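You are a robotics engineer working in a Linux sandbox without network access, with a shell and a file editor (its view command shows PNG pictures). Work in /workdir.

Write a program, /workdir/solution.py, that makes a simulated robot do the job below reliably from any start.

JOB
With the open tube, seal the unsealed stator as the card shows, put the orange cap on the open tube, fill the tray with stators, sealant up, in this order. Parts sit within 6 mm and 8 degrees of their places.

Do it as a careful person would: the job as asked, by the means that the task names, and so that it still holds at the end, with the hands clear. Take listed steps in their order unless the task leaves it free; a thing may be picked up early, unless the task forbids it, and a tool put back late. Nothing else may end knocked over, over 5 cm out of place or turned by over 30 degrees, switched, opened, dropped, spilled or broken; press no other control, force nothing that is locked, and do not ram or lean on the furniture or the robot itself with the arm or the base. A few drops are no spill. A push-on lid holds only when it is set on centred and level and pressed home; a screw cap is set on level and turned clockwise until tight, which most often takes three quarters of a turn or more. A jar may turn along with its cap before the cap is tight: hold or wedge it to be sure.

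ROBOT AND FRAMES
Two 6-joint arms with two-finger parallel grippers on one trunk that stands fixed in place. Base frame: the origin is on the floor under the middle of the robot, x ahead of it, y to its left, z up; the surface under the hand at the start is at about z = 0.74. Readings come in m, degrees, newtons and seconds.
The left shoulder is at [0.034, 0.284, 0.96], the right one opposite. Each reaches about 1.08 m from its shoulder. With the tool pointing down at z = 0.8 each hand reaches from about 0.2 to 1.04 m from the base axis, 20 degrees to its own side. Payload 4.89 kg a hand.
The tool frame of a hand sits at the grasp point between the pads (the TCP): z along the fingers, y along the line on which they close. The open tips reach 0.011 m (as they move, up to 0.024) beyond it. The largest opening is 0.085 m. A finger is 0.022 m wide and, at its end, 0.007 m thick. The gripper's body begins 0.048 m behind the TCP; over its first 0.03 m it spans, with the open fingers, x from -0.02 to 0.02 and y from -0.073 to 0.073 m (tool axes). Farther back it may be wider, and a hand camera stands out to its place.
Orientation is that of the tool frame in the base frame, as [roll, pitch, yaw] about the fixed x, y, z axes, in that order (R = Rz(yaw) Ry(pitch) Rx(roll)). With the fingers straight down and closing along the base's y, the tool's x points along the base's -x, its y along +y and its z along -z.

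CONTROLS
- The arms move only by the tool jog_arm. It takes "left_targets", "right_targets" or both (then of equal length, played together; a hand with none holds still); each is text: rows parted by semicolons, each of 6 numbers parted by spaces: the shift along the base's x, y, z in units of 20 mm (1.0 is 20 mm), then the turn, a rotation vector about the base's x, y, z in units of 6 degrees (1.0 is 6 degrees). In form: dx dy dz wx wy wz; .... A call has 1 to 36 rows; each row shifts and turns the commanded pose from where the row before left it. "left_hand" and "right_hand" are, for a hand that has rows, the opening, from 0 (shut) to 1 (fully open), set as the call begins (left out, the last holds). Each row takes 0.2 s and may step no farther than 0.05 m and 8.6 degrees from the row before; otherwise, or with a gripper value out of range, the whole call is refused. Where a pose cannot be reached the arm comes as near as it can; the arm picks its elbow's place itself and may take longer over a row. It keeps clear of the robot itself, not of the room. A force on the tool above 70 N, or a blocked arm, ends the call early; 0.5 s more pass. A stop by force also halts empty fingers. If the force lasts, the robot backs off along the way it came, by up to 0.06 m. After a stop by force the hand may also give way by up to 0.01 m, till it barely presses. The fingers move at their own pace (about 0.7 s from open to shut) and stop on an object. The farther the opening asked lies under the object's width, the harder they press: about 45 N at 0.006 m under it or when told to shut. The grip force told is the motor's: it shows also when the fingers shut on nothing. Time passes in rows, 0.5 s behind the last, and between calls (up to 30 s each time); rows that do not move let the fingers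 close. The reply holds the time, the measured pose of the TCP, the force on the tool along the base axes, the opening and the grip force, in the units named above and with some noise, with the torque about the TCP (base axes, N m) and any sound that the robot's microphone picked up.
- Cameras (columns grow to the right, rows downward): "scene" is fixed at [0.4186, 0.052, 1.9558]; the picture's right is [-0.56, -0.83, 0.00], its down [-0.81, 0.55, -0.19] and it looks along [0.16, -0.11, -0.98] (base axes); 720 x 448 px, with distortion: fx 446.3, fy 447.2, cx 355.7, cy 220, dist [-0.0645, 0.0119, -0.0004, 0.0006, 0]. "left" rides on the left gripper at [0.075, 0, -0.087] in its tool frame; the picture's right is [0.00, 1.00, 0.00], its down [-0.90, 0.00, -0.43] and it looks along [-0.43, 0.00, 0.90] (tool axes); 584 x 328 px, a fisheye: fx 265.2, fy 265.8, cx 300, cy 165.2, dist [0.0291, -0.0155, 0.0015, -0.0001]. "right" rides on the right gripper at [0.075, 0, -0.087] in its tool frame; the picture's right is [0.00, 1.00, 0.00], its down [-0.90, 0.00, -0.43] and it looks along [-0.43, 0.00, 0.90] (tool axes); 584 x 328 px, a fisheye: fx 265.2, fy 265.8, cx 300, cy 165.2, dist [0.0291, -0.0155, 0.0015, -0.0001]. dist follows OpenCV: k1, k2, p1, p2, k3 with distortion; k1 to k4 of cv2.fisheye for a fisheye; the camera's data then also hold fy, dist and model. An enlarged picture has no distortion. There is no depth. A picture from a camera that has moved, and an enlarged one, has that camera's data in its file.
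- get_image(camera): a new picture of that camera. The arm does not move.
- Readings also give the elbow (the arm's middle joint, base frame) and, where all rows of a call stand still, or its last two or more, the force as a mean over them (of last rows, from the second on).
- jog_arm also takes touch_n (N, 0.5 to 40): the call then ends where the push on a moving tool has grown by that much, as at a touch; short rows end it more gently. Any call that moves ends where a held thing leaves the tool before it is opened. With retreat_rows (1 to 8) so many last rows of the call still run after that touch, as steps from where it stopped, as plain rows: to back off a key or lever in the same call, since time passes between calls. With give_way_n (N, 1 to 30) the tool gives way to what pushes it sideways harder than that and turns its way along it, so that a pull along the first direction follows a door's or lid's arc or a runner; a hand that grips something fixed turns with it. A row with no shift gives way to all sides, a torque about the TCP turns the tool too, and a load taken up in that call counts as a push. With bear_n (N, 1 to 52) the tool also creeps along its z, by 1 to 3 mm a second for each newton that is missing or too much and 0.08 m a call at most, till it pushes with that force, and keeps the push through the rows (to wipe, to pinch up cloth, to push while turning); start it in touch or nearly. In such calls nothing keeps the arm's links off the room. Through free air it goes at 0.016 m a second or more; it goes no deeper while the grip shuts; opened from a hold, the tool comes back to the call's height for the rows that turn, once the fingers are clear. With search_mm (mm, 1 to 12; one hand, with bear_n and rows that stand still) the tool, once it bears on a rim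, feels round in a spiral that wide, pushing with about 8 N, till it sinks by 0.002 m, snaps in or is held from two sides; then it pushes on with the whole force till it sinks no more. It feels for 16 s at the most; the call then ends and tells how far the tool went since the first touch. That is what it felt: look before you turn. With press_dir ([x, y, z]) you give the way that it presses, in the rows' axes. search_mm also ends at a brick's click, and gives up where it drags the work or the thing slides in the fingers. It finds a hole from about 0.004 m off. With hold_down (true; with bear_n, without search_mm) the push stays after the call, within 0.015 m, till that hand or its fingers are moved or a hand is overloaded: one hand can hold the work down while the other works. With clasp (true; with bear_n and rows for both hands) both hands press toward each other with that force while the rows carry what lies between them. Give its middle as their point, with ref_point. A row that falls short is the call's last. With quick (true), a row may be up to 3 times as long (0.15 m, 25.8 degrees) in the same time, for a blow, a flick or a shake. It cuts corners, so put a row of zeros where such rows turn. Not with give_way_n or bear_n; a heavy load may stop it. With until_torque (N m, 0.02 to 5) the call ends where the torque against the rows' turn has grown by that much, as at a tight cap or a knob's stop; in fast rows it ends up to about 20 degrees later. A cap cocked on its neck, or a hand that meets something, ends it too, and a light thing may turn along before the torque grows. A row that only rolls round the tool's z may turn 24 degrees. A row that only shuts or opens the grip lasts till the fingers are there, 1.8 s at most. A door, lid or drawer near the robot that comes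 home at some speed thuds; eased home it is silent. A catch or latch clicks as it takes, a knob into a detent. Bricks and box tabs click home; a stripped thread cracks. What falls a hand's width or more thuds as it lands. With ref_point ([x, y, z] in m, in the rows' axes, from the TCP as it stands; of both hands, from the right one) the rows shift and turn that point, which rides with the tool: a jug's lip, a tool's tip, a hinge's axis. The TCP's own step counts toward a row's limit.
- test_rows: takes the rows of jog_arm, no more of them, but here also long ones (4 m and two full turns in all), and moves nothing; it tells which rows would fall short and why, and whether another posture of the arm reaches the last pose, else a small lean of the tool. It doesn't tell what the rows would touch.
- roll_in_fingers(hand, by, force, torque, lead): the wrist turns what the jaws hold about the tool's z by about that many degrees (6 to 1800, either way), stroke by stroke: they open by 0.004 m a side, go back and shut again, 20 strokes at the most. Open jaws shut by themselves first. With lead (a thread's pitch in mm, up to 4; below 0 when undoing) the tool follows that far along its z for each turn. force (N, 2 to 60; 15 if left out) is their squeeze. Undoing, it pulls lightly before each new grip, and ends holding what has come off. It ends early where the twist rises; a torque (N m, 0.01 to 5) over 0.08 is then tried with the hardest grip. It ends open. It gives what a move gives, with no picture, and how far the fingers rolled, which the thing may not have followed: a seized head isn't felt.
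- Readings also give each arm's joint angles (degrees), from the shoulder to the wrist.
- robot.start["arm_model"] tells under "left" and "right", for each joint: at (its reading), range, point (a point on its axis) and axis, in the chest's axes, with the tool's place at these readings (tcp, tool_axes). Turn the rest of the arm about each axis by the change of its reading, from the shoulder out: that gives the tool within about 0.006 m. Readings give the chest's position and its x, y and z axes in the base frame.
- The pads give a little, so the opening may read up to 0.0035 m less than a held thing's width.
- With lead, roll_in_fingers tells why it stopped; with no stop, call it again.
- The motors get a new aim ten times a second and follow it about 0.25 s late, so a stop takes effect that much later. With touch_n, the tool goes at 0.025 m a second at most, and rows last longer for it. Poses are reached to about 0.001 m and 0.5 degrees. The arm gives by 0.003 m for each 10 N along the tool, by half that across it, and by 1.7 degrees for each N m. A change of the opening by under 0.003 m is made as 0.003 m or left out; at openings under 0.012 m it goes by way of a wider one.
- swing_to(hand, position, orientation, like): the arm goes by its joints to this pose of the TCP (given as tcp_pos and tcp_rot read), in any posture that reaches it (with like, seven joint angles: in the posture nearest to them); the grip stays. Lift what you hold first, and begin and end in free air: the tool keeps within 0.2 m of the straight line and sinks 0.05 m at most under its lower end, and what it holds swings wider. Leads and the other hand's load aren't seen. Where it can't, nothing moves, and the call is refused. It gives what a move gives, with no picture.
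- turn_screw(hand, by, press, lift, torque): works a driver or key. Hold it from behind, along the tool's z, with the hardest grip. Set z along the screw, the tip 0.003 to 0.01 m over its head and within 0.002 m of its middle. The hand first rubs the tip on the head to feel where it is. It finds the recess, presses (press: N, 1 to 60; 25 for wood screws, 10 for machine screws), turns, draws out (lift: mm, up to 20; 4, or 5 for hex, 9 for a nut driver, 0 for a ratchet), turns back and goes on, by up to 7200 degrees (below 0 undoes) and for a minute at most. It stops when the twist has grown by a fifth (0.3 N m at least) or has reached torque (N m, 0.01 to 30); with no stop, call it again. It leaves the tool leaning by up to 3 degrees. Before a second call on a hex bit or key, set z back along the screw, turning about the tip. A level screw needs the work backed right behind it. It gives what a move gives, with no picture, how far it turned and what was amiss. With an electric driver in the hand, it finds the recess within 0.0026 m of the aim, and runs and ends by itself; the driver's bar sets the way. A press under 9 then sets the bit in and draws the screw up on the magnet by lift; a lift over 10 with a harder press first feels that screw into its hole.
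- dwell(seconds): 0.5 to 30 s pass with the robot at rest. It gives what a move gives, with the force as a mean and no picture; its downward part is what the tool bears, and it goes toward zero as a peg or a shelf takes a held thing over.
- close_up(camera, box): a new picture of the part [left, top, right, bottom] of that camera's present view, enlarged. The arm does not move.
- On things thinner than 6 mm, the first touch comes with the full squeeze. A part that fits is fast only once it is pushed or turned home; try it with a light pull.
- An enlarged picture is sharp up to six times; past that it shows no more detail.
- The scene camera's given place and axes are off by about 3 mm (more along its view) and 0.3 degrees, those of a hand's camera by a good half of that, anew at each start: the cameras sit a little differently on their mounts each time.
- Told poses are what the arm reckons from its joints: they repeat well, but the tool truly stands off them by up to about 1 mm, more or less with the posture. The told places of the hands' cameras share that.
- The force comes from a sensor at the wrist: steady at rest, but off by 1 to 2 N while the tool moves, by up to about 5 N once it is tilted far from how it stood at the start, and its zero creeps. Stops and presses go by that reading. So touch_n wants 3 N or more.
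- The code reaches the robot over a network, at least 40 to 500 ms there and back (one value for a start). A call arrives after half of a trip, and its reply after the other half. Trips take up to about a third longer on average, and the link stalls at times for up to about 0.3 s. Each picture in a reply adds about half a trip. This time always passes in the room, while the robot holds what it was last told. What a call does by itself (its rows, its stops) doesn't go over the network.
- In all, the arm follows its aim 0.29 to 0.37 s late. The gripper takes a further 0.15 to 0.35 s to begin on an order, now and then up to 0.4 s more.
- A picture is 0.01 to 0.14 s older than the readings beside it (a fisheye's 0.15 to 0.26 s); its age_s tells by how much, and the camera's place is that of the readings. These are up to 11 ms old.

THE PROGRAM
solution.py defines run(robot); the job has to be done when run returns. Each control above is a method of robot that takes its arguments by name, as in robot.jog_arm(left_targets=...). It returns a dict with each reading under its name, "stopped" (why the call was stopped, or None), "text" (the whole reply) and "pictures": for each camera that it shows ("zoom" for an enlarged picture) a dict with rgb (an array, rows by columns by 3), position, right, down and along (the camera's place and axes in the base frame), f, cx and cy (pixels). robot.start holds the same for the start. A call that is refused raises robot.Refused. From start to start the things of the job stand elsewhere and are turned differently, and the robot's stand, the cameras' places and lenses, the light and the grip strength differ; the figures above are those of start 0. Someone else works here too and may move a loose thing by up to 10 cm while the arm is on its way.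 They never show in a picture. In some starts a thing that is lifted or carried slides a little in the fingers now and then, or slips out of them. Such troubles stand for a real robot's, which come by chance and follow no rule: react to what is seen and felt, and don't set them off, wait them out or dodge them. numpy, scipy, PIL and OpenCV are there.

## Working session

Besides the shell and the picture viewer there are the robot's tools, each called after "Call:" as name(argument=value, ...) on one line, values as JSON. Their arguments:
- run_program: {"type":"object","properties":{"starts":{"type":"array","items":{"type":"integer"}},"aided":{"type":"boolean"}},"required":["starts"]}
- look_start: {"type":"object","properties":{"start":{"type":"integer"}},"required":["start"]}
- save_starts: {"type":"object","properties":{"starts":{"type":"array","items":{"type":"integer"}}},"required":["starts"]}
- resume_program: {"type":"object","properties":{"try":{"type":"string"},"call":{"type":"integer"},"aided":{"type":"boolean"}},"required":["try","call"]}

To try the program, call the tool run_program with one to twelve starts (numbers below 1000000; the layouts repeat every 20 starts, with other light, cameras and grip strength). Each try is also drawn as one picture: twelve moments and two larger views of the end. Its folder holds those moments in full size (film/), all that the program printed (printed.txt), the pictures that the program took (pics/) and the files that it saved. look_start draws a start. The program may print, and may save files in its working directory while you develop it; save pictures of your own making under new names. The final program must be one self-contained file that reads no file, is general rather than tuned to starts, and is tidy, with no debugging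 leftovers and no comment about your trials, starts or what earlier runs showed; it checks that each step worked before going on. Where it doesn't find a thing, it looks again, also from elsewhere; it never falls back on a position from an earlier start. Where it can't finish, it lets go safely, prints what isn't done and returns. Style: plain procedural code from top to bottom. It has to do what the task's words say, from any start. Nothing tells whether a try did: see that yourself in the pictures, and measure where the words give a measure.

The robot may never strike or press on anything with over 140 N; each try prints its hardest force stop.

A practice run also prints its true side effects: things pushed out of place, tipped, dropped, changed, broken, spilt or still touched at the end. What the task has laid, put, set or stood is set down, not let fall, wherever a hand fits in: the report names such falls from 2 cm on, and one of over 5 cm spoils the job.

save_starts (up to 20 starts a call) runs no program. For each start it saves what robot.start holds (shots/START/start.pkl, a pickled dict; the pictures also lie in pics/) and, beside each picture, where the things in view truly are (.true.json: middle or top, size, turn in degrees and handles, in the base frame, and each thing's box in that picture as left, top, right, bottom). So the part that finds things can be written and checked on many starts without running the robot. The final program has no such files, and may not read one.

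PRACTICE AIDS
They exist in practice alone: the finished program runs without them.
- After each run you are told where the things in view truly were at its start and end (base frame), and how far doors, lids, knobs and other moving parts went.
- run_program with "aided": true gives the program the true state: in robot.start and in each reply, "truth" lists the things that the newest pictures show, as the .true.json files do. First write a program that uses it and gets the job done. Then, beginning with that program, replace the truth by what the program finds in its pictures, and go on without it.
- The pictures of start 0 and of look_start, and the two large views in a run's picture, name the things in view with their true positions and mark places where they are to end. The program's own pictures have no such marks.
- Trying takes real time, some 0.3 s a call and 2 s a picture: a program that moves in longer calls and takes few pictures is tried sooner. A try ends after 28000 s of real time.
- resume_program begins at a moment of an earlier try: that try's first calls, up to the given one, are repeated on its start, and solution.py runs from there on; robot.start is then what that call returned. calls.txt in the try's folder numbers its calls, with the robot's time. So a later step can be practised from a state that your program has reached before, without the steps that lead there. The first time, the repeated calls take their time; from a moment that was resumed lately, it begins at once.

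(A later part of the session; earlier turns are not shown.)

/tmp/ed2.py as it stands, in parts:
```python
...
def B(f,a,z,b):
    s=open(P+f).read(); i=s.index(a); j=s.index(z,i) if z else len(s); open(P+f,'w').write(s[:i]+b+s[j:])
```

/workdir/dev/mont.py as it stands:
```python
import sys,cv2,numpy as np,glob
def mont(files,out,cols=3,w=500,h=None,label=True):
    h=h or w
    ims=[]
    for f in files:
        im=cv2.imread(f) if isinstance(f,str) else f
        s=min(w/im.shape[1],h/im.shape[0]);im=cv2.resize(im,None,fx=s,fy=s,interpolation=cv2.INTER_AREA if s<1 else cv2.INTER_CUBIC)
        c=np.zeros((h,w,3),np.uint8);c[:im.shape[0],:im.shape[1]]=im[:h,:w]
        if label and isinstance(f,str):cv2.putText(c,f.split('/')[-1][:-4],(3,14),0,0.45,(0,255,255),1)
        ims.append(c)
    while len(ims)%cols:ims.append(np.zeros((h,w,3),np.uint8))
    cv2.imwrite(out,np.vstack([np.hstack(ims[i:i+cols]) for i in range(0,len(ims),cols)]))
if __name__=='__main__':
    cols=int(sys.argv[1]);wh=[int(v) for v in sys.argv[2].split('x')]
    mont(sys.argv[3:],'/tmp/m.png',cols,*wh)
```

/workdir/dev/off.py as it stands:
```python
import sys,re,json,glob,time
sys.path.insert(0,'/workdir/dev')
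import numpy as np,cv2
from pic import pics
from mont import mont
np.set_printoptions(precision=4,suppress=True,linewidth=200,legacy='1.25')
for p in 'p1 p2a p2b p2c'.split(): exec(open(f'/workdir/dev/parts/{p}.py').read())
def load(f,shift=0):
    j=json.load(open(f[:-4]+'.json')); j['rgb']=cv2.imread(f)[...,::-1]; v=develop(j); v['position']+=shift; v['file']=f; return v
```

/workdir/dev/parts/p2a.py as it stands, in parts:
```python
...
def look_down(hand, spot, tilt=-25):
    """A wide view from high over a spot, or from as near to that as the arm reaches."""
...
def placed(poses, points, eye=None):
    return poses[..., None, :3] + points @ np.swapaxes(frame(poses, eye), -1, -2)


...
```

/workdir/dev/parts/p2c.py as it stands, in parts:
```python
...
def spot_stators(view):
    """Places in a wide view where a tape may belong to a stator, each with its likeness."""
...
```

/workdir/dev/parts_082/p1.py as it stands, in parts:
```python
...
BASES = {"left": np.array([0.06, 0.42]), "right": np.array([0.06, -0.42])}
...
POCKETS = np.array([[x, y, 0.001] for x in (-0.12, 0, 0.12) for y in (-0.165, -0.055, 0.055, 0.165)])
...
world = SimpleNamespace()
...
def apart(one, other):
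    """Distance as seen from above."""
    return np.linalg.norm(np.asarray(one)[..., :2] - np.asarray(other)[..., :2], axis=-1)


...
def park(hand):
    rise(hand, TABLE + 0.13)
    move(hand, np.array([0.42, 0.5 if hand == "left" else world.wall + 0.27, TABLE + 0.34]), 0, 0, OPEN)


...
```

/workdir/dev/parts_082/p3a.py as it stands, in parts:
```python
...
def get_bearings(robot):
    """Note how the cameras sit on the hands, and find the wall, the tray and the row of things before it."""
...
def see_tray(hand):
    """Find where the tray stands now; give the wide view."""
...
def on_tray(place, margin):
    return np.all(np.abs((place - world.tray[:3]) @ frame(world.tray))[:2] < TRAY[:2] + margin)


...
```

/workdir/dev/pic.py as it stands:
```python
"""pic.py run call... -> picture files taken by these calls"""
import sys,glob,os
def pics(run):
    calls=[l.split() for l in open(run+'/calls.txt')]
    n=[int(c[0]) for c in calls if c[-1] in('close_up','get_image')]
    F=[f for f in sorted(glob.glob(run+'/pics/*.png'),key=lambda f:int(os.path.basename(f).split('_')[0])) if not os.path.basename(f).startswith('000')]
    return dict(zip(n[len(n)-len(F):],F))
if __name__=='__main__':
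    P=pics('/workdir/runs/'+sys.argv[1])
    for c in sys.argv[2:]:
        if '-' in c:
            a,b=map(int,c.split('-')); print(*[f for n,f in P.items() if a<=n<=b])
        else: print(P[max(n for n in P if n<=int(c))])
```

```bash
cd /workdir && cat > /tmp/e.py <<'EOF'
exec(open('/tmp/ed2.py').read())
B('p3d.py','def next_stator','def take_stator','''def surveys(hand):
    """Wide views of the tray and of this hand's side of the bench; what the fingers hide in one, another shows."""
    side = 1 if hand == "left" else -1
    yield see_tray(hand)
    for ahead, aside, tilt in ((-0.2, 0.25, -25), (-0.1, 0.25, -25), (-0.1, 0.45, 0), (0.1, 0.55, 0), (0.1, 0.25, 0)):
        yield look_down(hand, world.tray[:2] + [ahead, side * aside], tilt)


def next_stator(hand, duds):
    """A stator for this hand that is not yet seated, strays on the tray first; and the places of those around it."""
    for view in surveys(hand):
        filled = placed(world.tray, POCKETS)[list(world.seated)]
        found = [(place, score) for place, score in spot_stators(view) if np.all(apart(filled, place) > 0.025)]
        sure = [place for place, score in found if score > 0.48]
        strays = [place for place, _ in found if on_tray(place, -0.01)]
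        loose = [place for place in sure if (place[1] > world.tray[1] + 0.1) == (hand == "left")]
        loose.sort(key=lambda place: apart(place, world.tray))
        for place in strays + loose:
            if apart(place, BASES[hand]) < 1 and all(apart(place, dud) > 0.02 for dud in duds):
                return place, [other for other in sure + strays if apart(other, place) > 0.025]
    return None, []


''')
EOF
python3 /tmp/e.py
cat > dev/x_survey.py <<'EOF'

def run(robot):
    import pickle
    get_bearings(robot); park('right'); out = []
    for hand in BASES:
        for i, view in enumerate(surveys(hand)):
            out.append((hand, i, view['position'], spot_stators(view), world.readings['stopped']))
        park(hand)
    pickle.dump((world.tray, out), open('survey.pkl', 'wb'))
EOF
dev/build.sh dev/x_survey.py; ls shots | tr '\n' ' '; ls shots/7 shots/7/pics; head -c 600 shots/7/pics/*scene.true.json
```

```text
1260 solution.py
0 1 10 11 115 12 124 13 14 15 16 17 18 19 2 3 4 5 6 7 8 9 shots/7:
pics
start.pkl

shots/7/pics:
000_left.json
000_left.png
000_left.true.json
000_right.json
000_right.png
000_right.true.json
000_scene.json
000_scene.png
000_scene.true.json
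{"time_s": 0.0, "things": [{"name": "open tube", "centre": [0.34, 0.035, 0.75], "size": [0.025, 0.038, 0.171], "yaw": -75.0, "tilt": 84, "foot_top_z": [0.728, 0.771], "box": [306, 266, 365, 311]}, {"name": "unsealed stator", "centre": [0.348, -0.18, 0.753], "size": [0.08, 0.08, 0.026], "yaw": 48.0, "tilt": 0, "foot_top_z": [0.74, 0.766], "box": [399, 241, 431, 271]}, {"name": "taped stator", "centre": [0.332, 0.181, 0.753], "size": [0.08, 0.08, 0.026], "yaw": -89.0, "tilt": 0, "foot_top_z": [0.74, 0.766], "box": [267, 290, 300, 323]}, {"name": "taped stator", "centre": [0.493, 0.156, 0.753], "
```

Call:
run_program(starts=[7,4,16,19,158,1,2,3])

```text
start 7: the program ran to its end; ended at 64 s after 32 calls; force stops 0; side effects: none; picture: runs/084_start7/film.png
truly, at the start (base frame, m): open tube middle [0.34, 0.035, 0.75], turned -75.0 degrees; unsealed stator middle [0.348, -0.18, 0.753], turned 48.0 degrees; taped stator middle [0.332, 0.181, 0.753], turned -89.0 degrees; taped stator middle [0.493, 0.156, 0.753], turned 4.0 degrees; taped stator middle [0.667, 0.18, 0.753], turned -159.0 degrees; taped stator middle [0.374, 0.346, 0.753], turned -75.0 degrees; taped stator middle [0.567, 0.34, 0.753], turned 164.0 degrees; taped stator middle [0.725, 0.307, 0.753], turned -140.0 degrees; taped stator middle [0.342, -0.443, 0.753], turned -104.0 degrees; taped stator middle [0.536, -0.447, 0.753], turned 67.0 degrees; taped stator middle [0.743, -0.469, 0.753], turned 98.0 degrees; taped stator middle [0.373, -0.618, 0.753], turned 173.0 degrees; taped stator middle [0.552, -0.582, 0.753], turned -41.0 degrees; orange cap middle [0.396, -0.267, 0.76], turned -79.0 degrees; batch stator tray middle [0.61, -0.13, 0.758], turned 0.0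 degrees; white plug middle [0.465, 0.53, 0.746], turned 90.0 degrees
truly, at the end (base frame, m): open tube middle [0.34, 0.035, 0.75], turned -75.0 degrees; unsealed stator middle [0.348, -0.18, 0.753], turned 48.0 degrees; taped stator middle [0.332, 0.181, 0.753], turned -89.0 degrees; taped stator middle [0.493, 0.156, 0.753], turned 4.0 degrees; taped stator middle [0.667, 0.18, 0.753], turned -159.0 degrees; taped stator middle [0.374, 0.346, 0.753], turned -75.0 degrees; taped stator middle [0.567, 0.34, 0.753], turned 164.0 degrees; taped stator middle [0.725, 0.307, 0.753], turned -140.0 degrees; taped stator middle [0.342, -0.443, 0.753], turned -104.0 degrees; taped stator middle [0.536, -0.447, 0.753], turned 67.0 degrees; taped stator middle [0.743, -0.469, 0.753], turned 98.0 degrees; taped stator middle [0.373, -0.618, 0.753], turned 173.0 degrees; taped stator middle [0.552, -0.582, 0.753], turned -41.0 degrees; green plug middle [0.4, 0.54, 0.746], turned 90.0 degrees; white plug middle [0.465, 0.53, 0.746], turned 90.0 degrees; yellow plug middle [0.335, 0.53, 0.746], turned 90.0 degrees

start 4: the program ran to its end; ended at 64 s after 32 calls; force stops 0; side effects: none; picture: runs/084_start4/film.png
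truly, at the start (base frame, m): open tube middle [0.406, 0.021, 0.75], turned -80.0 degrees; unsealed stator middle [0.412, -0.129, 0.753], turned -4.0 degrees; taped stator middle [0.424, 0.23, 0.753], turned 31.0 degrees; taped stator middle [0.651, 0.259, 0.753], turned -77.0 degrees; taped stator middle [0.786, 0.262, 0.753], turned 147.0 degrees; taped stator middle [0.384, 0.366, 0.753], turned -65.0 degrees; taped stator middle [0.567, 0.458, 0.753], turned -71.0 degrees; taped stator middle [0.712, 0.387, 0.753], turned -176.0 degrees; taped stator middle [0.415, -0.373, 0.753], turned 91.0 degrees; taped stator middle [0.557, -0.397, 0.753], turned 44.0 degrees; taped stator middle [0.752, -0.432, 0.753], turned 133.0 degrees; taped stator middle [0.466, -0.537, 0.753], turned 126.0 degrees; taped stator middle [0.628, -0.544, 0.753], turned -159.0 degrees; batch stator tray middle [0.66, -0.08, 0.758], turned 0.0 degrees; orange cap middle [0.436, -0.285, 0.76], turned -84.0 degrees
truly, at the end (base frame, m): open tube middle [0.406, 0.021, 0.75], turned -80.0 degrees; unsealed stator middle [0.412, -0.129, 0.753], turned -4.0 degrees; taped stator middle [0.424, 0.23, 0.753], turned 31.0 degrees; taped stator middle [0.651, 0.259, 0.753], turned -77.0 degrees; taped stator middle [0.786, 0.262, 0.753], turned 147.0 degrees; taped stator middle [0.384, 0.366, 0.753], turned -65.0 degrees; taped stator middle [0.567, 0.458, 0.753], turned -71.0 degrees; taped stator middle [0.712, 0.387, 0.753], turned -176.0 degrees; taped stator middle [0.415, -0.373, 0.753], turned 91.0 degrees; taped stator middle [0.557, -0.397, 0.753], turned 44.0 degrees; taped stator middle [0.752, -0.432, 0.753], turned 133.0 degrees; taped stator middle [0.466, -0.537, 0.753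], turned 126.0 degrees; taped stator middle [0.628, -0.544, 0.753], turned -159.0 degrees; yellow plug middle [0.385, 0.58, 0.746], turned 90.0 degrees; green plug middle [0.45, 0.59, 0.746], turned 90.0 degrees; orange cap middle [0.436, -0.285, 0.76], turned -84.0 degrees

start 16: the program ran to its end; ended at 51 s after 30 calls; force stops 0; side effects: none; picture: runs/084_start16/film.png
truly, at the start (base frame, m): open tube middle [0.431, 0.009, 0.75], turned -88.0 degrees; unsealed stator middle [0.392, -0.171, 0.753], turned 87.0 degrees; taped stator middle [0.404, 0.177, 0.753], turned 107.0 degrees; taped stator middle [0.608, 0.188, 0.753], turned -145.0 degrees; taped stator middle [0.811, 0.195, 0.753], turned 154.0 degrees; taped stator middle [0.408, 0.346, 0.753], turned -159.0 degrees; taped stator middle [0.567, 0.338, 0.753], turned -91.0 degrees; taped stator middle [0.676, 0.37, 0.753], turned 154.0 degrees; taped stator middle [0.453, -0.438, 0.753], turned -174.0 degrees; taped stator middle [0.585, -0.456, 0.753], turned 98.0 degrees; taped stator middle [0.727, -0.485, 0.753], turned 89.0 degrees; taped stator middle [0.396, -0.592, 0.753], turned -42.0 degrees; taped stator middle [0.585, -0.59, 0.753], turned -150.0 degrees; orange cap middle [0.42, -0.298, 0.76], turned -92.0 degrees; batch stator tray middle [0.66, -0.13, 0.758], turned 0.0 degrees
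truly, at the end (base frame, m): open tube middle [0.431, 0.009, 0.75], turned -88.0 degrees; unsealed stator middle [0.392, -0.171, 0.753], turned 87.0 degrees; taped stator middle [0.404, 0.177, 0.753], turned 107.0 degrees; taped stator middle [0.608, 0.188, 0.753], turned -145.0 degrees; taped stator middle [0.811, 0.195, 0.753], turned 154.0 degrees; taped stator middle [0.408, 0.346, 0.753], turned -159.0 degrees; taped stator middle [0.567, 0.338, 0.753], turned -91.0 degrees; taped stator middle [0.676, 0.37, 0.753], turned 154.0 degrees; taped stator middle [0.453, -0.438, 0.753], turned -174.0 degrees; taped stator middle [0.585, -0.456, 0.753], turned 98.0 degrees; taped stator middle [0.727, -0.485, 0.753], turned 89.0 degrees; taped stator middle [0.396, -0.592, 0.753], turned -42.0 degrees; taped stator middle [0.585, -0.59, 0.753], turned -150.0 degrees; yellow plug middle [0.385, 0.53, 0.746], turned 90.0 degrees; green plug middle [0.45, 0.54, 0.746], turned 90.0 degrees; white plug middle [0.515, 0.53, 0.746], turned 90.0 degrees

start 19: the program ran to its end; ended at 58 s after 30 calls; force stops 0; side effects: none; picture: runs/084_start19/film.png
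truly, at the start (base frame, m): open tube middle [0.422, 0.09, 0.75], turned -83.0 degrees; unsealed stator middle [0.395, -0.102, 0.753], turned 30.0 degrees; taped stator middle [0.415, 0.3, 0.753], turned -53.0 degrees; taped stator middle [0.53, 0.276, 0.753], turned -88.0 degrees; taped stator middle [0.649, 0.275, 0.753], turned 66.0 degrees; taped stator middle [0.414, 0.46, 0.753], turned -156.0 degrees; taped stator middle [0.555, 0.39, 0.753], turned -35.0 degrees; taped stator middle [0.686, 0.441, 0.753], turned 48.0 degrees; taped stator middle [0.387, -0.32, 0.753], turned 73.0 degrees; taped stator middle [0.564, -0.337, 0.753], turned 22.0 degrees; taped stator middle [0.789, -0.371, 0.753], turned -34.0 degrees; taped stator middle [0.43, -0.488, 0.753], turned -63.0 degrees; taped stator middle [0.606, -0.493, 0.753], turned 33.0 degrees; orange cap middle [0.438, -0.218, 0.76], turned -87.0 degrees; batch stator tray middle [0.66, -0.03, 0.758], turned 0.0 degrees; white plug middle [0.515, 0.63, 0.746], turned 90.0 degrees
truly, at the end (base frame, m): open tube middle [0.422, 0.09, 0.75], turned -83.0 degrees; unsealed stator middle [0.395, -0.102, 0.753], turned 30.0 degrees; taped stator middle [0.415, 0.3, 0.753], turned -53.0 degrees; taped stator middle [0.53, 0.276, 0.753], turned -88.0 degrees; taped stator middle [0.649, 0.275, 0.753], turned 66.0 degrees; taped stator middle [0.414, 0.46, 0.753], turned -156.0 degrees; taped stator middle [0.555, 0.39, 0.753], turned -35.0 degrees; taped stator middle [0.686, 0.441, 0.753], turned 48.0 degrees; taped stator middle [0.387, -0.32, 0.753], turned 73.0 degrees; taped stator middle [0.564, -0.337, 0.753], turned 22.0 degrees; taped stator middle [0.789, -0.371, 0.753], turned -34.0 degrees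; taped stator middle [0.43, -0.488, 0.753], turned -63.0 degrees; taped stator middle [0.606, -0.493, 0.753], turned 33.0 degrees; orange cap middle [0.438, -0.218, 0.76], turned -87.0 degrees; yellow plug middle [0.385, 0.63, 0.746], turned 90.0 degrees; green plug middle [0.45, 0.64, 0.746], turned 90.0 degrees

start 158: the program ran to its end; ended at 52 s after 32 calls; force stops 0; side effects: none; picture: runs/084_start158/film.png
truly, at the start (base frame, m): open tube middle [0.479, -0.047, 0.75], turned -79.0 degrees; unsealed stator middle [0.484, -0.21, 0.753], turned 2.0 degrees; taped stator middle [0.481, 0.118, 0.753], turned 177.0 degrees; taped stator middle [0.588, 0.111, 0.753], turned -95.0 degrees; taped stator middle [0.881, 0.123, 0.753], turned -32.0 degrees; taped stator middle [0.566, 0.34, 0.753], turned 45.0 degrees; taped stator middle [0.706, 0.218, 0.753], turned 154.0 degrees; taped stator middle [0.952, 0.251, 0.753], turned 143.0 degrees; taped stator middle [0.531, -0.509, 0.753], turned -120.0 degrees; taped stator middle [0.653, -0.507, 0.753], turned 8.0 degrees; taped stator middle [0.776, -0.487, 0.753], turned 138.0 degrees; taped stator middle [0.518, -0.658, 0.753], turned -65.0 degrees; taped stator middle [0.719, -0.649, 0.753], turned -155.0 degrees; orange cap middle [0.513, -0.353, 0.76], turned -83.0 degrees; batch stator tray middle [0.76, -0.18, 0.758], turned 0.0 degrees
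truly, at the end (base frame, m): open tube middle [0.479, -0.047, 0.75], turned -79.0 degrees; unsealed stator middle [0.484, -0.21, 0.753], turned 2.0 degrees; taped stator middle [0.481, 0.118, 0.753], turned 177.0 degrees; taped stator middle [0.588, 0.111, 0.753], turned -95.0 degrees; taped stator middle [0.881, 0.123, 0.753], turned -32.0 degrees; taped stator middle [0.566, 0.34, 0.753], turned 45.0 degrees; taped stator middle [0.706, 0.218, 0.753], turned 154.0 degrees; taped stator middle [0.952, 0.251, 0.753], turned 143.0 degrees; taped stator middle [0.531, -0.509, 0.753], turned -120.0 degrees; taped stator middle [0.653, -0.507, 0.753], turned 8.0 degrees; taped stator middle [0.776, -0.487, 0.753], turned 138.0 degrees; taped stator middle [0.518, -0.658, 0.753], turned -65.0 degrees; taped stator middle [0.719, -0.649, 0.753], turned -155.0 degrees; yellow plug middle [0.485, 0.48, 0.746], turned 90.0 degrees; green plug middle [0.55, 0.49, 0.746], turned 90.0 degrees; orange cap middle [0.513, -0.353, 0.76], turned -83.0 degrees

start 1: the program ran to its end; ended at 59 s after 32 calls; force stops 0; side effects: none; picture: runs/084_start1/film.png
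truly, at the start (base frame, m): open tube middle [0.486, -0.065, 0.75], turned -94.0 degrees; unsealed stator middle [0.505, -0.228, 0.753], turned 15.0 degrees; taped stator middle [0.537, 0.23, 0.753], turned 122.0 degrees; taped stator middle [0.676, 0.222, 0.753], turned -34.0 degrees; taped stator middle [0.852, 0.21, 0.753], turned -102.0 degrees; taped stator middle [0.517, 0.378, 0.753], turned 166.0 degrees; taped stator middle [0.692, 0.348, 0.753], turned -158.0 degrees; taped stator middle [0.889, 0.348, 0.753], turned -132.0 degrees; taped stator middle [0.501, -0.477, 0.753], turned 72.0 degrees; taped stator middle [0.645, -0.477, 0.753], turned 13.0 degrees; taped stator middle [0.94, -0.445, 0.753], turned 48.0 degrees; taped stator middle [0.547, -0.606, 0.753], turned 45.0 degrees; taped stator middle [0.76, -0.589, 0.753], turned 72.0 degrees; orange cap middle [0.442, -0.369, 0.76], turned -98.0 degrees; batch stator tray middle [0.76, -0.13, 0.758], turned 0.0 degrees
truly, at the end (base frame, m): open tube middle [0.486, -0.065, 0.75], turned -94.0 degrees; unsealed stator middle [0.505, -0.228, 0.753], turned 15.0 degrees; taped stator middle [0.537, 0.23, 0.753], turned 122.0 degrees; taped stator middle [0.676, 0.222, 0.753], turned -34.0 degrees; taped stator middle [0.852, 0.21, 0.753], turned -102.0 degrees; taped stator middle [0.517, 0.378, 0.753], turned 166.0 degrees; taped stator middle [0.692, 0.348, 0.753], turned -158.0 degrees; taped stator middle [0.889, 0.348, 0.753], turned -132.0 degrees; taped stator middle [0.501, -0.477, 0.753], turned 72.0 degrees; taped stator middle [0.645, -0.477, 0.753], turned 13.0 degrees; taped stator middle [0.94, -0.445, 0.753], turned 48.0 degrees; taped stator middle [0.547, -0.606, 0.753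], turned 45.0 degrees; taped stator middle [0.76, -0.589, 0.753], turned 72.0 degrees; orange cap middle [0.442, -0.369, 0.76], turned -98.0 degrees; yellow plug middle [0.485, 0.53, 0.746], turned 90.0 degrees; green plug middle [0.55, 0.54, 0.746], turned 90.0 degrees

start 2: the program ran to its end; ended at 52 s after 30 calls; force stops 0; side effects: none; picture: runs/084_start2/film.png
truly, at the start (base frame, m): open tube middle [0.455, 0.099, 0.75], turned -82.0 degrees; unsealed stator middle [0.449, -0.102, 0.753], turned 65.0 degrees; taped stator middle [0.491, 0.265, 0.753], turned 5.0 degrees; taped stator middle [0.603, 0.311, 0.753], turned -101.0 degrees; taped stator middle [0.744, 0.267, 0.753], turned -111.0 degrees; taped stator middle [0.456, 0.432, 0.753], turned 130.0 degrees; taped stator middle [0.672, 0.47, 0.753], turned -30.0 degrees; taped stator middle [0.93, 0.38, 0.753], turned 22.0 degrees; taped stator middle [0.449, -0.309, 0.753], turned -85.0 degrees; taped stator middle [0.607, -0.37, 0.753], turned 26.0 degrees; taped stator middle [0.816, -0.365, 0.753], turned -165.0 degrees; taped stator middle [0.486, -0.439, 0.753], turned 22.0 degrees; taped stator middle [0.624, -0.548, 0.753], turned -73.0 degrees; orange cap middle [0.476, -0.208, 0.76], turned -86.0 degrees; batch stator tray middle [0.71, -0.03, 0.758], turned 0.0 degrees
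truly, at the end (base frame, m): open tube middle [0.455, 0.099, 0.75], turned -82.0 degrees; unsealed stator middle [0.449, -0.102, 0.753], turned 65.0 degrees; taped stator middle [0.491, 0.265, 0.753], turned 5.0 degrees; taped stator middle [0.603, 0.311, 0.753], turned -101.0 degrees; taped stator middle [0.744, 0.267, 0.753], turned -111.0 degrees; taped stator middle [0.456, 0.432, 0.753], turned 130.0 degrees; taped stator middle [0.672, 0.47, 0.753], turned -30.0 degrees; taped stator middle [0.93, 0.38, 0.753], turned 22.0 degrees; taped stator middle [0.449, -0.309, 0.753], turned -85.0 degrees; taped stator middle [0.607, -0.37, 0.753], turned 26.0 degrees; taped stator middle [0.816, -0.365, 0.753], turned -165.0 degrees; taped stator middle [0.486, -0.439, 0.753], turned 22.0 degrees; taped stator middle [0.624, -0.548, 0.753], turned -73.0 degrees; yellow plug middle [0.435, 0.63, 0.746], turned 90.0 degrees; orange cap middle [0.476, -0.208, 0.76], turned -86.0 degrees; green plug middle [0.5, 0.64, 0.746], turned 90.0 degrees

start 3: the program ran to its end; ended at 57 s after 32 calls; force stops 0; side effects: none; picture: runs/084_start3/film.png
truly, at the start (base frame, m): open tube middle [0.496, 0.051, 0.75], turned -80.0 degrees; unsealed stator middle [0.487, -0.155, 0.753], turned -94.0 degrees; taped stator middle [0.517, 0.279, 0.753], turned 64.0 degrees; taped stator middle [0.644, 0.216, 0.753], turned -84.0 degrees; taped stator middle [0.906, 0.233, 0.753], turned 61.0 degrees; taped stator middle [0.615, 0.486, 0.753], turned -20.0 degrees; taped stator middle [0.662, 0.336, 0.753], turned -40.0 degrees; taped stator middle [0.855, 0.406, 0.753], turned 88.0 degrees; taped stator middle [0.625, -0.418, 0.753], turned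 130.0 degrees; taped stator middle [0.811, -0.385, 0.753], turned 104.0 degrees; taped stator middle [0.838, -0.536, 0.753], turned -93.0 degrees; taped stator middle [0.495, -0.599, 0.753], turned -95.0 degrees; taped stator middle [0.668, -0.544, 0.753], turned -112.0 degrees; orange cap middle [0.525, -0.256, 0.76], turned -84.0 degrees; batch stator tray middle [0.76, -0.08, 0.758], turned 0.0 degrees
truly, at the end (base frame, m): open tube middle [0.496, 0.051, 0.75], turned -80.0 degrees; unsealed stator middle [0.487, -0.155, 0.753], turned -94.0 degrees; taped stator middle [0.517, 0.279, 0.753], turned 64.0 degrees; taped stator middle [0.644, 0.216, 0.753], turned -84.0 degrees; taped stator middle [0.906, 0.233, 0.753], turned 61.0 degrees; taped stator middle [0.615, 0.486, 0.753], turned -20.0 degrees; taped stator middle [0.662, 0.336, 0.753], turned -40.0 degrees; taped stator middle [0.855, 0.406, 0.753], turned 88.0 degrees; taped stator middle [0.625, -0.418, 0.753], turned 130.0 degrees; taped stator middle [0.811, -0.385, 0.753], turned 104.0 degrees; taped stator middle [0.838, -0.536, 0.753], turned -93.0 degrees; taped stator middle [0.495, -0.599, 0.753], turned -95.0 degrees; taped stator middle [0.668, -0.544, 0.753], turned -112.0 degrees; yellow plug middle [0.485, 0.58, 0.746], turned 90.0 degrees; green plug middle [0.55, 0.59, 0.746], turned 90.0 degrees; orange cap middle [0.525, -0.256, 0.76], turned -84.0 degrees
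```

```bash
cd /workdir && cat > /tmp/t2.py <<'EOF'
exec(open('/workdir/dev/off.py').read())
import pickle
for k in (7,4,16,19,158,1,2,3):
    tray,out=pickle.load(open(f'/workdir/runs/084_start{k}/survey.pkl','rb'))
    T={}
    for f in glob.glob(f'/workdir/shots/{k%20}/pics/*.true.json'):
        for t in json.load(open(f))['things']:
            if t['name'] in('taped stator','unsealed stator'): T[tuple(t['centre'][:2])]=1
    T=np.array(list(T)); n=np.zeros(len(T),int); best=np.zeros(len(T)); fp=[]
    for hand,i,pos,found,stop in out:
        if stop: print('stop',hand,i,stop)
        for p,s in found:
            d=apart(T,p); j=d.argmin()
            if d[j]<0.02:
                if (p[1]>tray[1]+0.1)==(hand=='left'): n[j]+=s>0.48; best[j]=max(best[j],s)
            elif s>0.36: fp.append((hand[0],i,(p[:2]-tray[:2]).round(2).tolist(),round(float(s),2)))
    print(k,len(T),n,'min best %.2f'%best.min(),fp)
EOF
python3 /tmp/t2.py
```

```text
7 12 [2 2 4 6 6 3 4 2 7 4 3 3] min best 0.56 [('l', 0, [0.32, -0.02], 0.37), ('l', 0, [0.33, -0.02], 0.38), ('l', 4, [0.04, 0.77], 0.41), ('l', 5, [0.37, 0.12], 0.37), ('l', 5, [0.41, 0.06], 0.38), ('l', 5, [0.35, -0.1], 0.46), ('r', 0, [-0.23, -0.06], 0.36), ('r', 0, [0.33, -0.0], 0.41), ('r', 4, [0.36, 0.12], 0.45), ('r', 5, [0.35, 0.03], 0.37), ('r', 5, [0.45, 0.17], 0.43)]
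4 12 [2 2 5 5 4 6 4 3 7 5 3 4] min best 0.55 [('l', 0, [-0.25, 0.44], 0.41), ('l', 0, [-0.22, 0.43], 0.36), ('l', 0, [-0.22, 0.29], 0.46), ('l', 0, [0.33, 0.15], 0.36), ('l', 0, [0.32, -0.01], 0.42), ('l', 0, [0.33, -0.02], 0.41), ('l', 0, [0.33, 0.15], 0.37), ('l', 4, [0.04, 0.77], 0.43), ('l', 5, [0.34, 0.13], 0.38), ('l', 5, [0.38, 0.12], 0.39), ('l', 5, [0.41, 0.06], 0.44), ('r', 0, [0.33, 0.01], 0.38), ('r', 5, [0.35, 0.04], 0.41), ('r', 5, [0.44, 0.13], 0.38), ('r', 5, [0.47, 0.18], 0.44)]
16 12 [2 2 5 4 3 5 4 5 4 6 3 3] min best 0.59 [('l', 0, [0.31, 0.05], 0.37), ('l', 4, [0.04, 0.77], 0.43), ('l', 5, [0.27, 0.05], 0.37), ('l', 5, [0.33, 0.19], 0.36), ('l', 5, [0.37, 0.18], 0.39), ('l', 5, [0.37, 0.18], 0.39), ('l', 5, [0.44, 0.12], 0.38), ('r', 0, [0.31, 0.06], 0.43), ('r', 5, [0.34, 0.1], 0.41)]
19 12 [2 3 7 5 3 4 3 2 5 4 3 4] min best 0.58 [('l', 0, [-0.24, -0.07], 0.4), ('l', 0, [0.32, 0.15], 0.37), ('l', 4, [0.02, 0.31], 0.4), ('l', 4, [0.04, 0.77], 0.43), ('l', 5, [0.31, 0.15], 0.39), ('l', 5, [0.37, 0.13], 0.4), ('l', 5, [0.4, 0.06], 0.44), ('l', 5, [0.4, -0.07], 0.37), ('r', 0, [-0.25, -0.29], 0.41), ('r', 4, [0.37, 0.12], 0.46), ('r', 5, [0.36, 0.04], 0.4), ('r', 5, [0.45, 0.15], 0.36), ('r', 5, [0.47, 0.19], 0.44)]
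158 12 [2 3 4 4 3 5 3 3 4 6 3 7] min best 0.57 [('l', 4, [0.03, 0.77], 0.37), ('l', 5, [0.31, -0.04], 0.36), ('l', 5, [0.38, 0.03], 0.42), ('r', 0, [0.33, -0.03], 0.4)]
1 12 [2 3 5 4 3 5 5 4 4 5 6 5] min best 0.60 [('l', 3, [0.3, 0.02], 0.39), ('l', 4, [0.04, 0.77], 0.42), ('l', 4, [0.36, 0.13], 0.41), ('l', 4, [0.39, 0.1], 0.39), ('l', 5, [0.3, 0.21], 0.37), ('l', 5, [0.3, 0.2], 0.38), ('l', 5, [0.37, 0.22], 0.43), ('l', 5, [0.43, 0.16], 0.38), ('r', 0, [0.36, 0.05], 0.39), ('r', 5, [0.34, 0.14], 0.37)]
2 12 [2 3 6 7 1 3 3 2 5 5 6 4] min best 0.56 [('l', 0, [0.31, -0.03], 0.38), ('l', 0, [0.37, -0.03], 0.4), ('l', 4, [0.04, 0.77], 0.39), ('l', 5, [0.35, 0.08], 0.37), ('l', 5, [0.47, -0.06], 0.36), ('r', 0, [-0.24, -0.08], 0.41), ('r', 3, [0.37, 0.04], 0.42), ('r', 4, [0.35, 0.04], 0.4)]
3 12 [2 3 5 5 5 4 5 4 6 4 2 3] min best 0.57 [('l', 4, [0.04, 0.77], 0.38), ('l', 5, [0.32, 0.06], 0.37), ('l', 5, [0.29, -0.02], 0.38), ('l', 5, [0.3, 0.07], 0.42), ('l', 5, [0.38, 0.11], 0.39), ('r', 0, [0.28, 0.15], 0.37), ('r', 0, [0.32, -0.01], 0.41), ('r', 3, [0.38, 0.04], 0.48)]
```

```bash
cd /workdir && cat dev/build.sh && cat dev/parts/p3d.py
```

```text
#!/bin/sh
cd /workdir; cat dev/parts/p1.py dev/parts/p2?.py dev/parts/p3?.py "$@" > solution.py; python3 -c "import ast;ast.parse(open('solution.py').read())"; wc -l solution.py


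# Filling the tray

def pocket_of(pose):
    """The pocket in which a stator is seated, or None."""
    gaps = apart(placed(world.tray, POCKETS), pose)
    return int(np.argmin(gaps)) if gaps.min() < 0.01 and pose[2] < TABLE + 0.005 and lean(pose) < 5 else None


def check_pocket(hand, pocket):
    """Look at a pocket from where the hand is, and note whether a stator is seated in it."""
    target = placed(world.tray, POCKETS)[pocket]
    pose, score = sight_stator(photo(hand, target + 0.02 * UP, 0.06), target, 0.01)
    world.seated.discard(pocket)
    if score > 0.35 and pocket_of(pose) == pocket:
        world.seated.add(pocket)


def next_pocket(hand, places):
    """The free pocket that this hand reaches best as against the other; last of all one that a stator may cover."""
    other = "left" if hand == "right" else "right"
    pockets = placed(world.tray, POCKETS)
    costs = apart(pockets, BASES[hand]) ** 8 - apart(pockets, BASES[other]) ** 8
    costs += 10 * (apart(pockets, places[0]) < 0.03) + 100 * sum(apart(pockets, place) < 0.07 for place in places[1:])
    return min(set(range(len(POCKETS))) - world.seated, key=lambda pocket: costs[pocket])


def surveys(hand):
    """Wide views of the tray and of this hand's side of the bench; what the fingers hide in one, another shows."""
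    side = 1 if hand == "left" else -1
    yield see_tray(hand)
    for ahead, aside, tilt in ((-0.2, 0.25, -25), (-0.1, 0.25, -25), (-0.1, 0.45, 0), (0.1, 0.55, 0), (0.1, 0.25, 0)):
        yield look_down(hand, world.tray[:2] + [ahead, side * aside], tilt)


def next_stator(hand, duds):
    """A stator for this hand that is not yet seated, strays on the tray first; and the places of those around it."""
    for view in surveys(hand):
        filled = placed(world.tray, POCKETS)[list(world.seated)]
        found = [(place, score) for place, score in spot_stators(view) if np.all(apart(filled, place) > 0.025)]
        sure = [place for place, score in found if score > 0.48]
        strays = [place for place, _ in found if on_tray(place, -0.01)]
        loose = [place for place in sure if (place[1] > world.tray[1] + 0.1) == (hand == "left")]
        loose.sort(key=lambda place: apart(place, world.tray))
        for place in strays + loose:
            if apart(place, BASES[hand]) < 1 and all(apart(place, dud) > 0.02 for dud in duds):
                return place, [other for other in sure + strays if apart(other, place) > 0.025]
    return None, []


def take_stator(hand, pose, yaw, tilt):
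    """Grip a stator by its rim and lift it clear of the tray; tell whether it is held."""
    along = attitude(yaw, tilt)[:, 2]
    tcp = hub(pose) - 0.009 * along
    if move(hand, tcp - 0.028 * along, yaw, tilt):
        lower(hand, tcp, 5)
        if np.linalg.norm(tool(hand)[0] - tcp) < 0.008:
            grip(hand, 0.072)
            if holds(hand) and reading(hand, "width") > 0.076:
                return rise(hand, max(TABLE + 0.077, tcp[2] + 0.025 + lean(pose) / 1500)) and holds(hand)
    return False


def seat_stator(hand, pose, pocket, tilt):
    """Carry the held stator, whose pose is given in the tool frame, to a pocket and set it down there."""
    centre, across = pose
    target = placed(world.tray, POCKETS)[pocket]
    for _ in range(4):
        _, yaw, lowest = pocket_stance(hand, pocket, tilt)
        height = max(tool(hand)[0][2], TABLE + 0.077)
        if not move(hand, at_height(target - attitude(yaw, tilt) @ centre, height), yaw, tilt):
            return
        tcp, axes = tool(hand)
        guess = np.r_[tcp + axes @ centre - 0.021 * UP, bearing(axes @ across), 0, 0]
        view = photo(hand, hub(guess), 0.06)
        found, score = fit([view], stator_model, scatter(guess, [0.008, 0.008, 0.005, 15, 15, 15], 5000),
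                           [0.001, 0.001, 0.002, 3, 3, 3], 0.002, 0.0003, 600)
        found = found if score > 0.42 else guess
        centre = (hub(found) - tcp) @ axes
        if lean(found) < 8:
            seated = tcp + target - found[:3]
            move(hand, seated + 0.04 * UP)
            lower(hand, at_height(seated, max(lowest, seated[2] + 0.002)))
            if holds(hand) and tool(hand)[0][2] < seated[2] + 0.017:
                grip(hand, 0.083)
                rise(hand, TABLE + 0.13)
                check_pocket(hand, pocket)
            return
        tilt += np.degrees(np.arcsin(frame(found)[:, 2] @ heading(yaw)))


def fill_with(hand):
    """Seat every stator that this hand can find."""
    duds, vacant = [], world.cap
    for _ in range(20):
        place, others = next_stator(hand, duds) if len(world.seated) < len(POCKETS) else (None, [])
        if place is None:
            break
        pocket = next_pocket(hand, [place, *others])
        pose, _ = inspect(hand, place, others, pocket)
        if pose is None:
            duds.append(place)
        elif pocket_of(pose) is not None:
            duds.append(place)
            world.seated.add(pocket_of(pose))
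        else:
            yaw, tilt, level = plan_grasp(hand, pose, others, pocket)
            if take_stator(hand, pose, yaw, tilt):
                vacant = vacant if on_tray(pose[:3], 0.05) else pose
                seat_stator(hand, (0.009 * UP, frame(pose)[:, 0] @ attitude(yaw, tilt)), pocket, level)
            if pocket not in world.seated:
                world.seated -= set(np.flatnonzero(apart(placed(world.tray, POCKETS), tool(hand)[0]) < 0.1))
                set_down(hand, vacant)
    park(hand)


def fill_tray():
    for _ in range(3):
        for hand in BASES:
            fill_with(hand)
        for hand, side in zip(BASES, (1, -1)):
            see_tray(hand)
            for pocket in np.flatnonzero(side * POCKETS[:, 1] > 0):
                check_pocket(hand, pocket)
            park(hand)
        if len(world.seated) == len(POCKETS):
            return
    raise RuntimeError(f"only {len(world.seated)} stators are seated")


# The job

def let_go():
    """Set down whatever a hand still holds, and take both hands away."""
    for hand in ("right", "left"):
        if hand == "left" and holds(hand) and 0.02 < reading(hand, "width") < 0.04:
            put_tube_back()
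        elif holds(hand):
            set_down(hand, tool(hand)[0])
        park(hand)


def run(robot):
    steps = [("sealing the stator", seal_stator), ("capping the tube", cap_tube), ("filling the tray", fill_tray)]
    try:
        get_bearings(robot)
        while steps:
            steps[0][1]()
            steps.pop(0)
    except (RuntimeError, robot.Refused) as trouble:
        print(f"Not done: {', '.join(name for name, _ in steps)} ({trouble}).")
        let_go()
```

```bash
cd /workdir && cat dev/parts/p1.py && cat /tmp/ed2.py
```

```text
"""Seal the bare stator's eight joints, cap the tube, and fill the tray with twelve stators."""
from types import SimpleNamespace

import cv2
import numpy as np
from scipy.spatial.transform import Rotation

UP = np.array([0.0, 0.0, 1.0])
STILL = "0 0 0 0 0 0"
OPEN = 0.085
BASES = {"left": np.array([0.06, 0.42]), "right": np.array([0.06, -0.42])}
MOUNT = np.array([0.075, 0.0, -0.087])  # a hand's camera in its tool frame
WRIST = 0.242  # from the TCP back to the middle of the wrist
TABLE = 0.74
TRAY = np.array([0.1865, 0.226, 0.027])  # half length, half width and height of its outline
POCKETS = np.array([[x, y, 0.001] for x in (-0.12, 0, 0.12) for y in (-0.165, -0.055, 0.055, 0.165)])
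# The card's red spots: radius (mm), angle from the tape, and the height (mm) to which the nozzle is lowered.
JOINTS = [(22.6, 160.0, 23.6), (22.6, 204.8, 23.6), (20.6, -33.9, 26.0), (20.6, 38.8, 26.0),
          (20.6, 60.8, 26.0), (21.8, 140.5, 23.3), (21.8, 228.0, 23.3), (21.8, 183.3, 23.3)]
BEAD = 50  # cubic millimetres on each joint, as on the stators that are sealed already
FLOW = 7.5  # cubic millimetres that a short squeeze gives for each newton past the tube's firmness

NECK, WAIST = 0.034, 0.0785  # from the tube's tip to where it may be held
DABBING = (70, -56)  # the bearing of the tube's tail and the elevation of its nozzle
LANDING = np.array([-0.0005, 0.0002, 0.0])  # from the nozzle's tip to where the sealant lands

world = SimpleNamespace()


# Geometry

def heading(angle):
    return np.array([np.cos(np.radians(angle)), np.sin(np.radians(angle)), 0.0])


def bearing(vector):
    return np.degrees(np.arctan2(vector[1], vector[0]))


def wrap(angle, around=0.0):
    return around + (angle - around + 180) % 360 - 180


def apart(one, other):
    """Distance as seen from above."""
    return np.linalg.norm(np.asarray(one)[..., :2] - np.asarray(other)[..., :2], axis=-1)


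def at_height(place, height):
    return np.r_[place[:2], height]


def attitude(yaw, tilt):
    """Tool axes: fingers down and leaning toward the bearing yaw by tilt, with the camera behind them."""
    return Rotation.from_euler("ZY", [yaw, 180 - tilt], degrees=True).as_matrix()


# Arms

def reading(hand, name):
    return np.array(world.readings[f"{hand}_{name}"], float)


def tool(hand):
    axes = Rotation.from_euler("xyz", reading(hand, "tcp_rot"), degrees=True).as_matrix()
    return reading(hand, "tcp_pos"), axes


def stance(hand):
    """Yaw and tilt of the tool; the yaw counts whole turns of the wrist."""
    axes, joints = tool(hand)[1], reading(hand, "joint angles")
    twist = joints[6] - joints[0] if hand == "left" else joints[0] - joints[6]
    yaw = wrap(bearing(axes[:, 1]) - 90, twist)
    return yaw, np.degrees(np.arctan2(axes[:, 2] @ heading(yaw), -axes[2, 2]))


def holds(hand):
    return reading(hand, "gripper_force") > 2.5 and reading(hand, "width") > 0.005


def jog(hand, rows, opening=None, **guards):
    """Play the rows; tell whether they ran to their end."""
    if opening is not None:
        guards[f"{hand}_hand"] = float(np.clip(opening / OPEN, 0, 1))
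    world.readings = world.robot.jog_arm(**{f"{hand}_targets": ";".join(rows)}, **guards)
    return not world.readings["stopped"]


def row(shift, turn=(0.0, 0.0, 0.0)):
    return " ".join(f"{value:.5f}" for value in np.r_[np.divide(shift, 0.02), np.degrees(turn) / 6])


def wall_margin(hand, place, yaw, tilt):
    """How much nearer to the wall on the right the forearm and the camera might come."""
    axes = attitude(yaw, tilt)
    wrist = place - WRIST * axes[:, 2]
    way = bearing(wrist[:2] - BASES[hand]) - np.degrees(np.arcsin(min(0.134 / apart(wrist, BASES[hand]), 1)))
    forearm = wrist + 0.19 * heading(way - 90) - 0.1 * heading(way)
    return min(forearm[1], (place + axes @ MOUNT)[1] - 0.02) - world.wall - 0.025


def move(hand, place, yaw=None, tilt=None, opening=None, step=0.035, **guards):
    """Take the TCP to a place, straight unless the wall is near, and let it settle; tell whether it got there."""
    start, axes = tool(hand)
    first = np.array(stance(hand))
    last = np.array([first[0] if yaw is None else yaw, first[1] if tilt is None else tilt])
    count = int(max(np.linalg.norm(place - start) / step, np.linalg.norm(last - first) / 7)) + 1
    places, stances = np.linspace(start, place, count + 1), np.linspace(first, last, count + 1)
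    margins = np.array([wall_margin(hand, point, *angles) for point, angles in zip(places, stances)])
    places[:, 1] += np.maximum(min(0, margins[0], margins[-1]) - margins, 0)
    rows = []
    for shift, angles in zip(np.diff(places, axis=0), stances[1:]):
        following = attitude(*angles)
        rows.append(row(shift, Rotation.from_matrix(following @ axes.T).as_rotvec()))
        axes = following
    rows += [STILL] * 2
    ran = all(jog(hand, rows[i:i + 36], opening, **guards) for i in range(0, len(rows), 36))
    return ran and np.linalg.norm(tool(hand)[0] - place) < 0.005


def lower(hand, place, force=4):
    """Go the last bit slowly, stopping at a touch."""
    return move(hand, place, step=0.005, touch_n=force)


def rise(hand, height):
    tcp = tool(hand)[0]
    return tcp[2] > height or move(hand, at_height(tcp, height))


def grip(hand, opening):
    """Set the opening; tell whether something is held."""
    jog(hand, [STILL], opening)
    return holds(hand)


def pause(seconds):
    world.readings = world.robot.dwell(seconds=seconds)


def set_down(hand, spot):
    """Put whatever the hand still holds on the bench at a spot, and open the fingers."""
    if holds(hand) and rise(hand, TABLE + 0.077) and move(hand, at_height(spot, tool(hand)[0][2])):
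        lower(hand, at_height(spot, TABLE + 0.025), 3)
    grip(hand, OPEN)


def park(hand):
    rise(hand, TABLE + 0.13)
    move(hand, np.array([0.42, 0.5 if hand == "left" else world.wall + 0.27, TABLE + 0.34]), 0, 0, OPEN)


# Pictures

def project(view, points):
    """Pixels at which a picture shows points of the base frame."""
    x, y, z = np.moveaxis((points - view["position"]) @ view["axes"], -1, 0)
    radius = np.hypot(x, y) + 1e-12
    if view.get("model") == "fisheye":
        angle = np.arctan2(radius, z)
        scale = angle * np.polyval([*view["dist"][::-1], 1], angle ** 2) / radius
    else:
        scale = 1 / np.maximum(z, 1e-6)
    return np.stack([view["f"] * x * scale + view["cx"], view.get("fy", view["f"]) * y * scale + view["cy"]], -1)
P='/workdir/dev/parts/'
def S(f,a,b):
    s=open(P+f).read(); assert s.count(a)==1,(f,a,s.count(a)); open(P+f,'w').write(s.replace(a,b))
def B(f,a,z,b):
    s=open(P+f).read(); i=s.index(a); j=s.index(z,i) if z else len(s); open(P+f,'w').write(s[:i]+b+s[j:])
```

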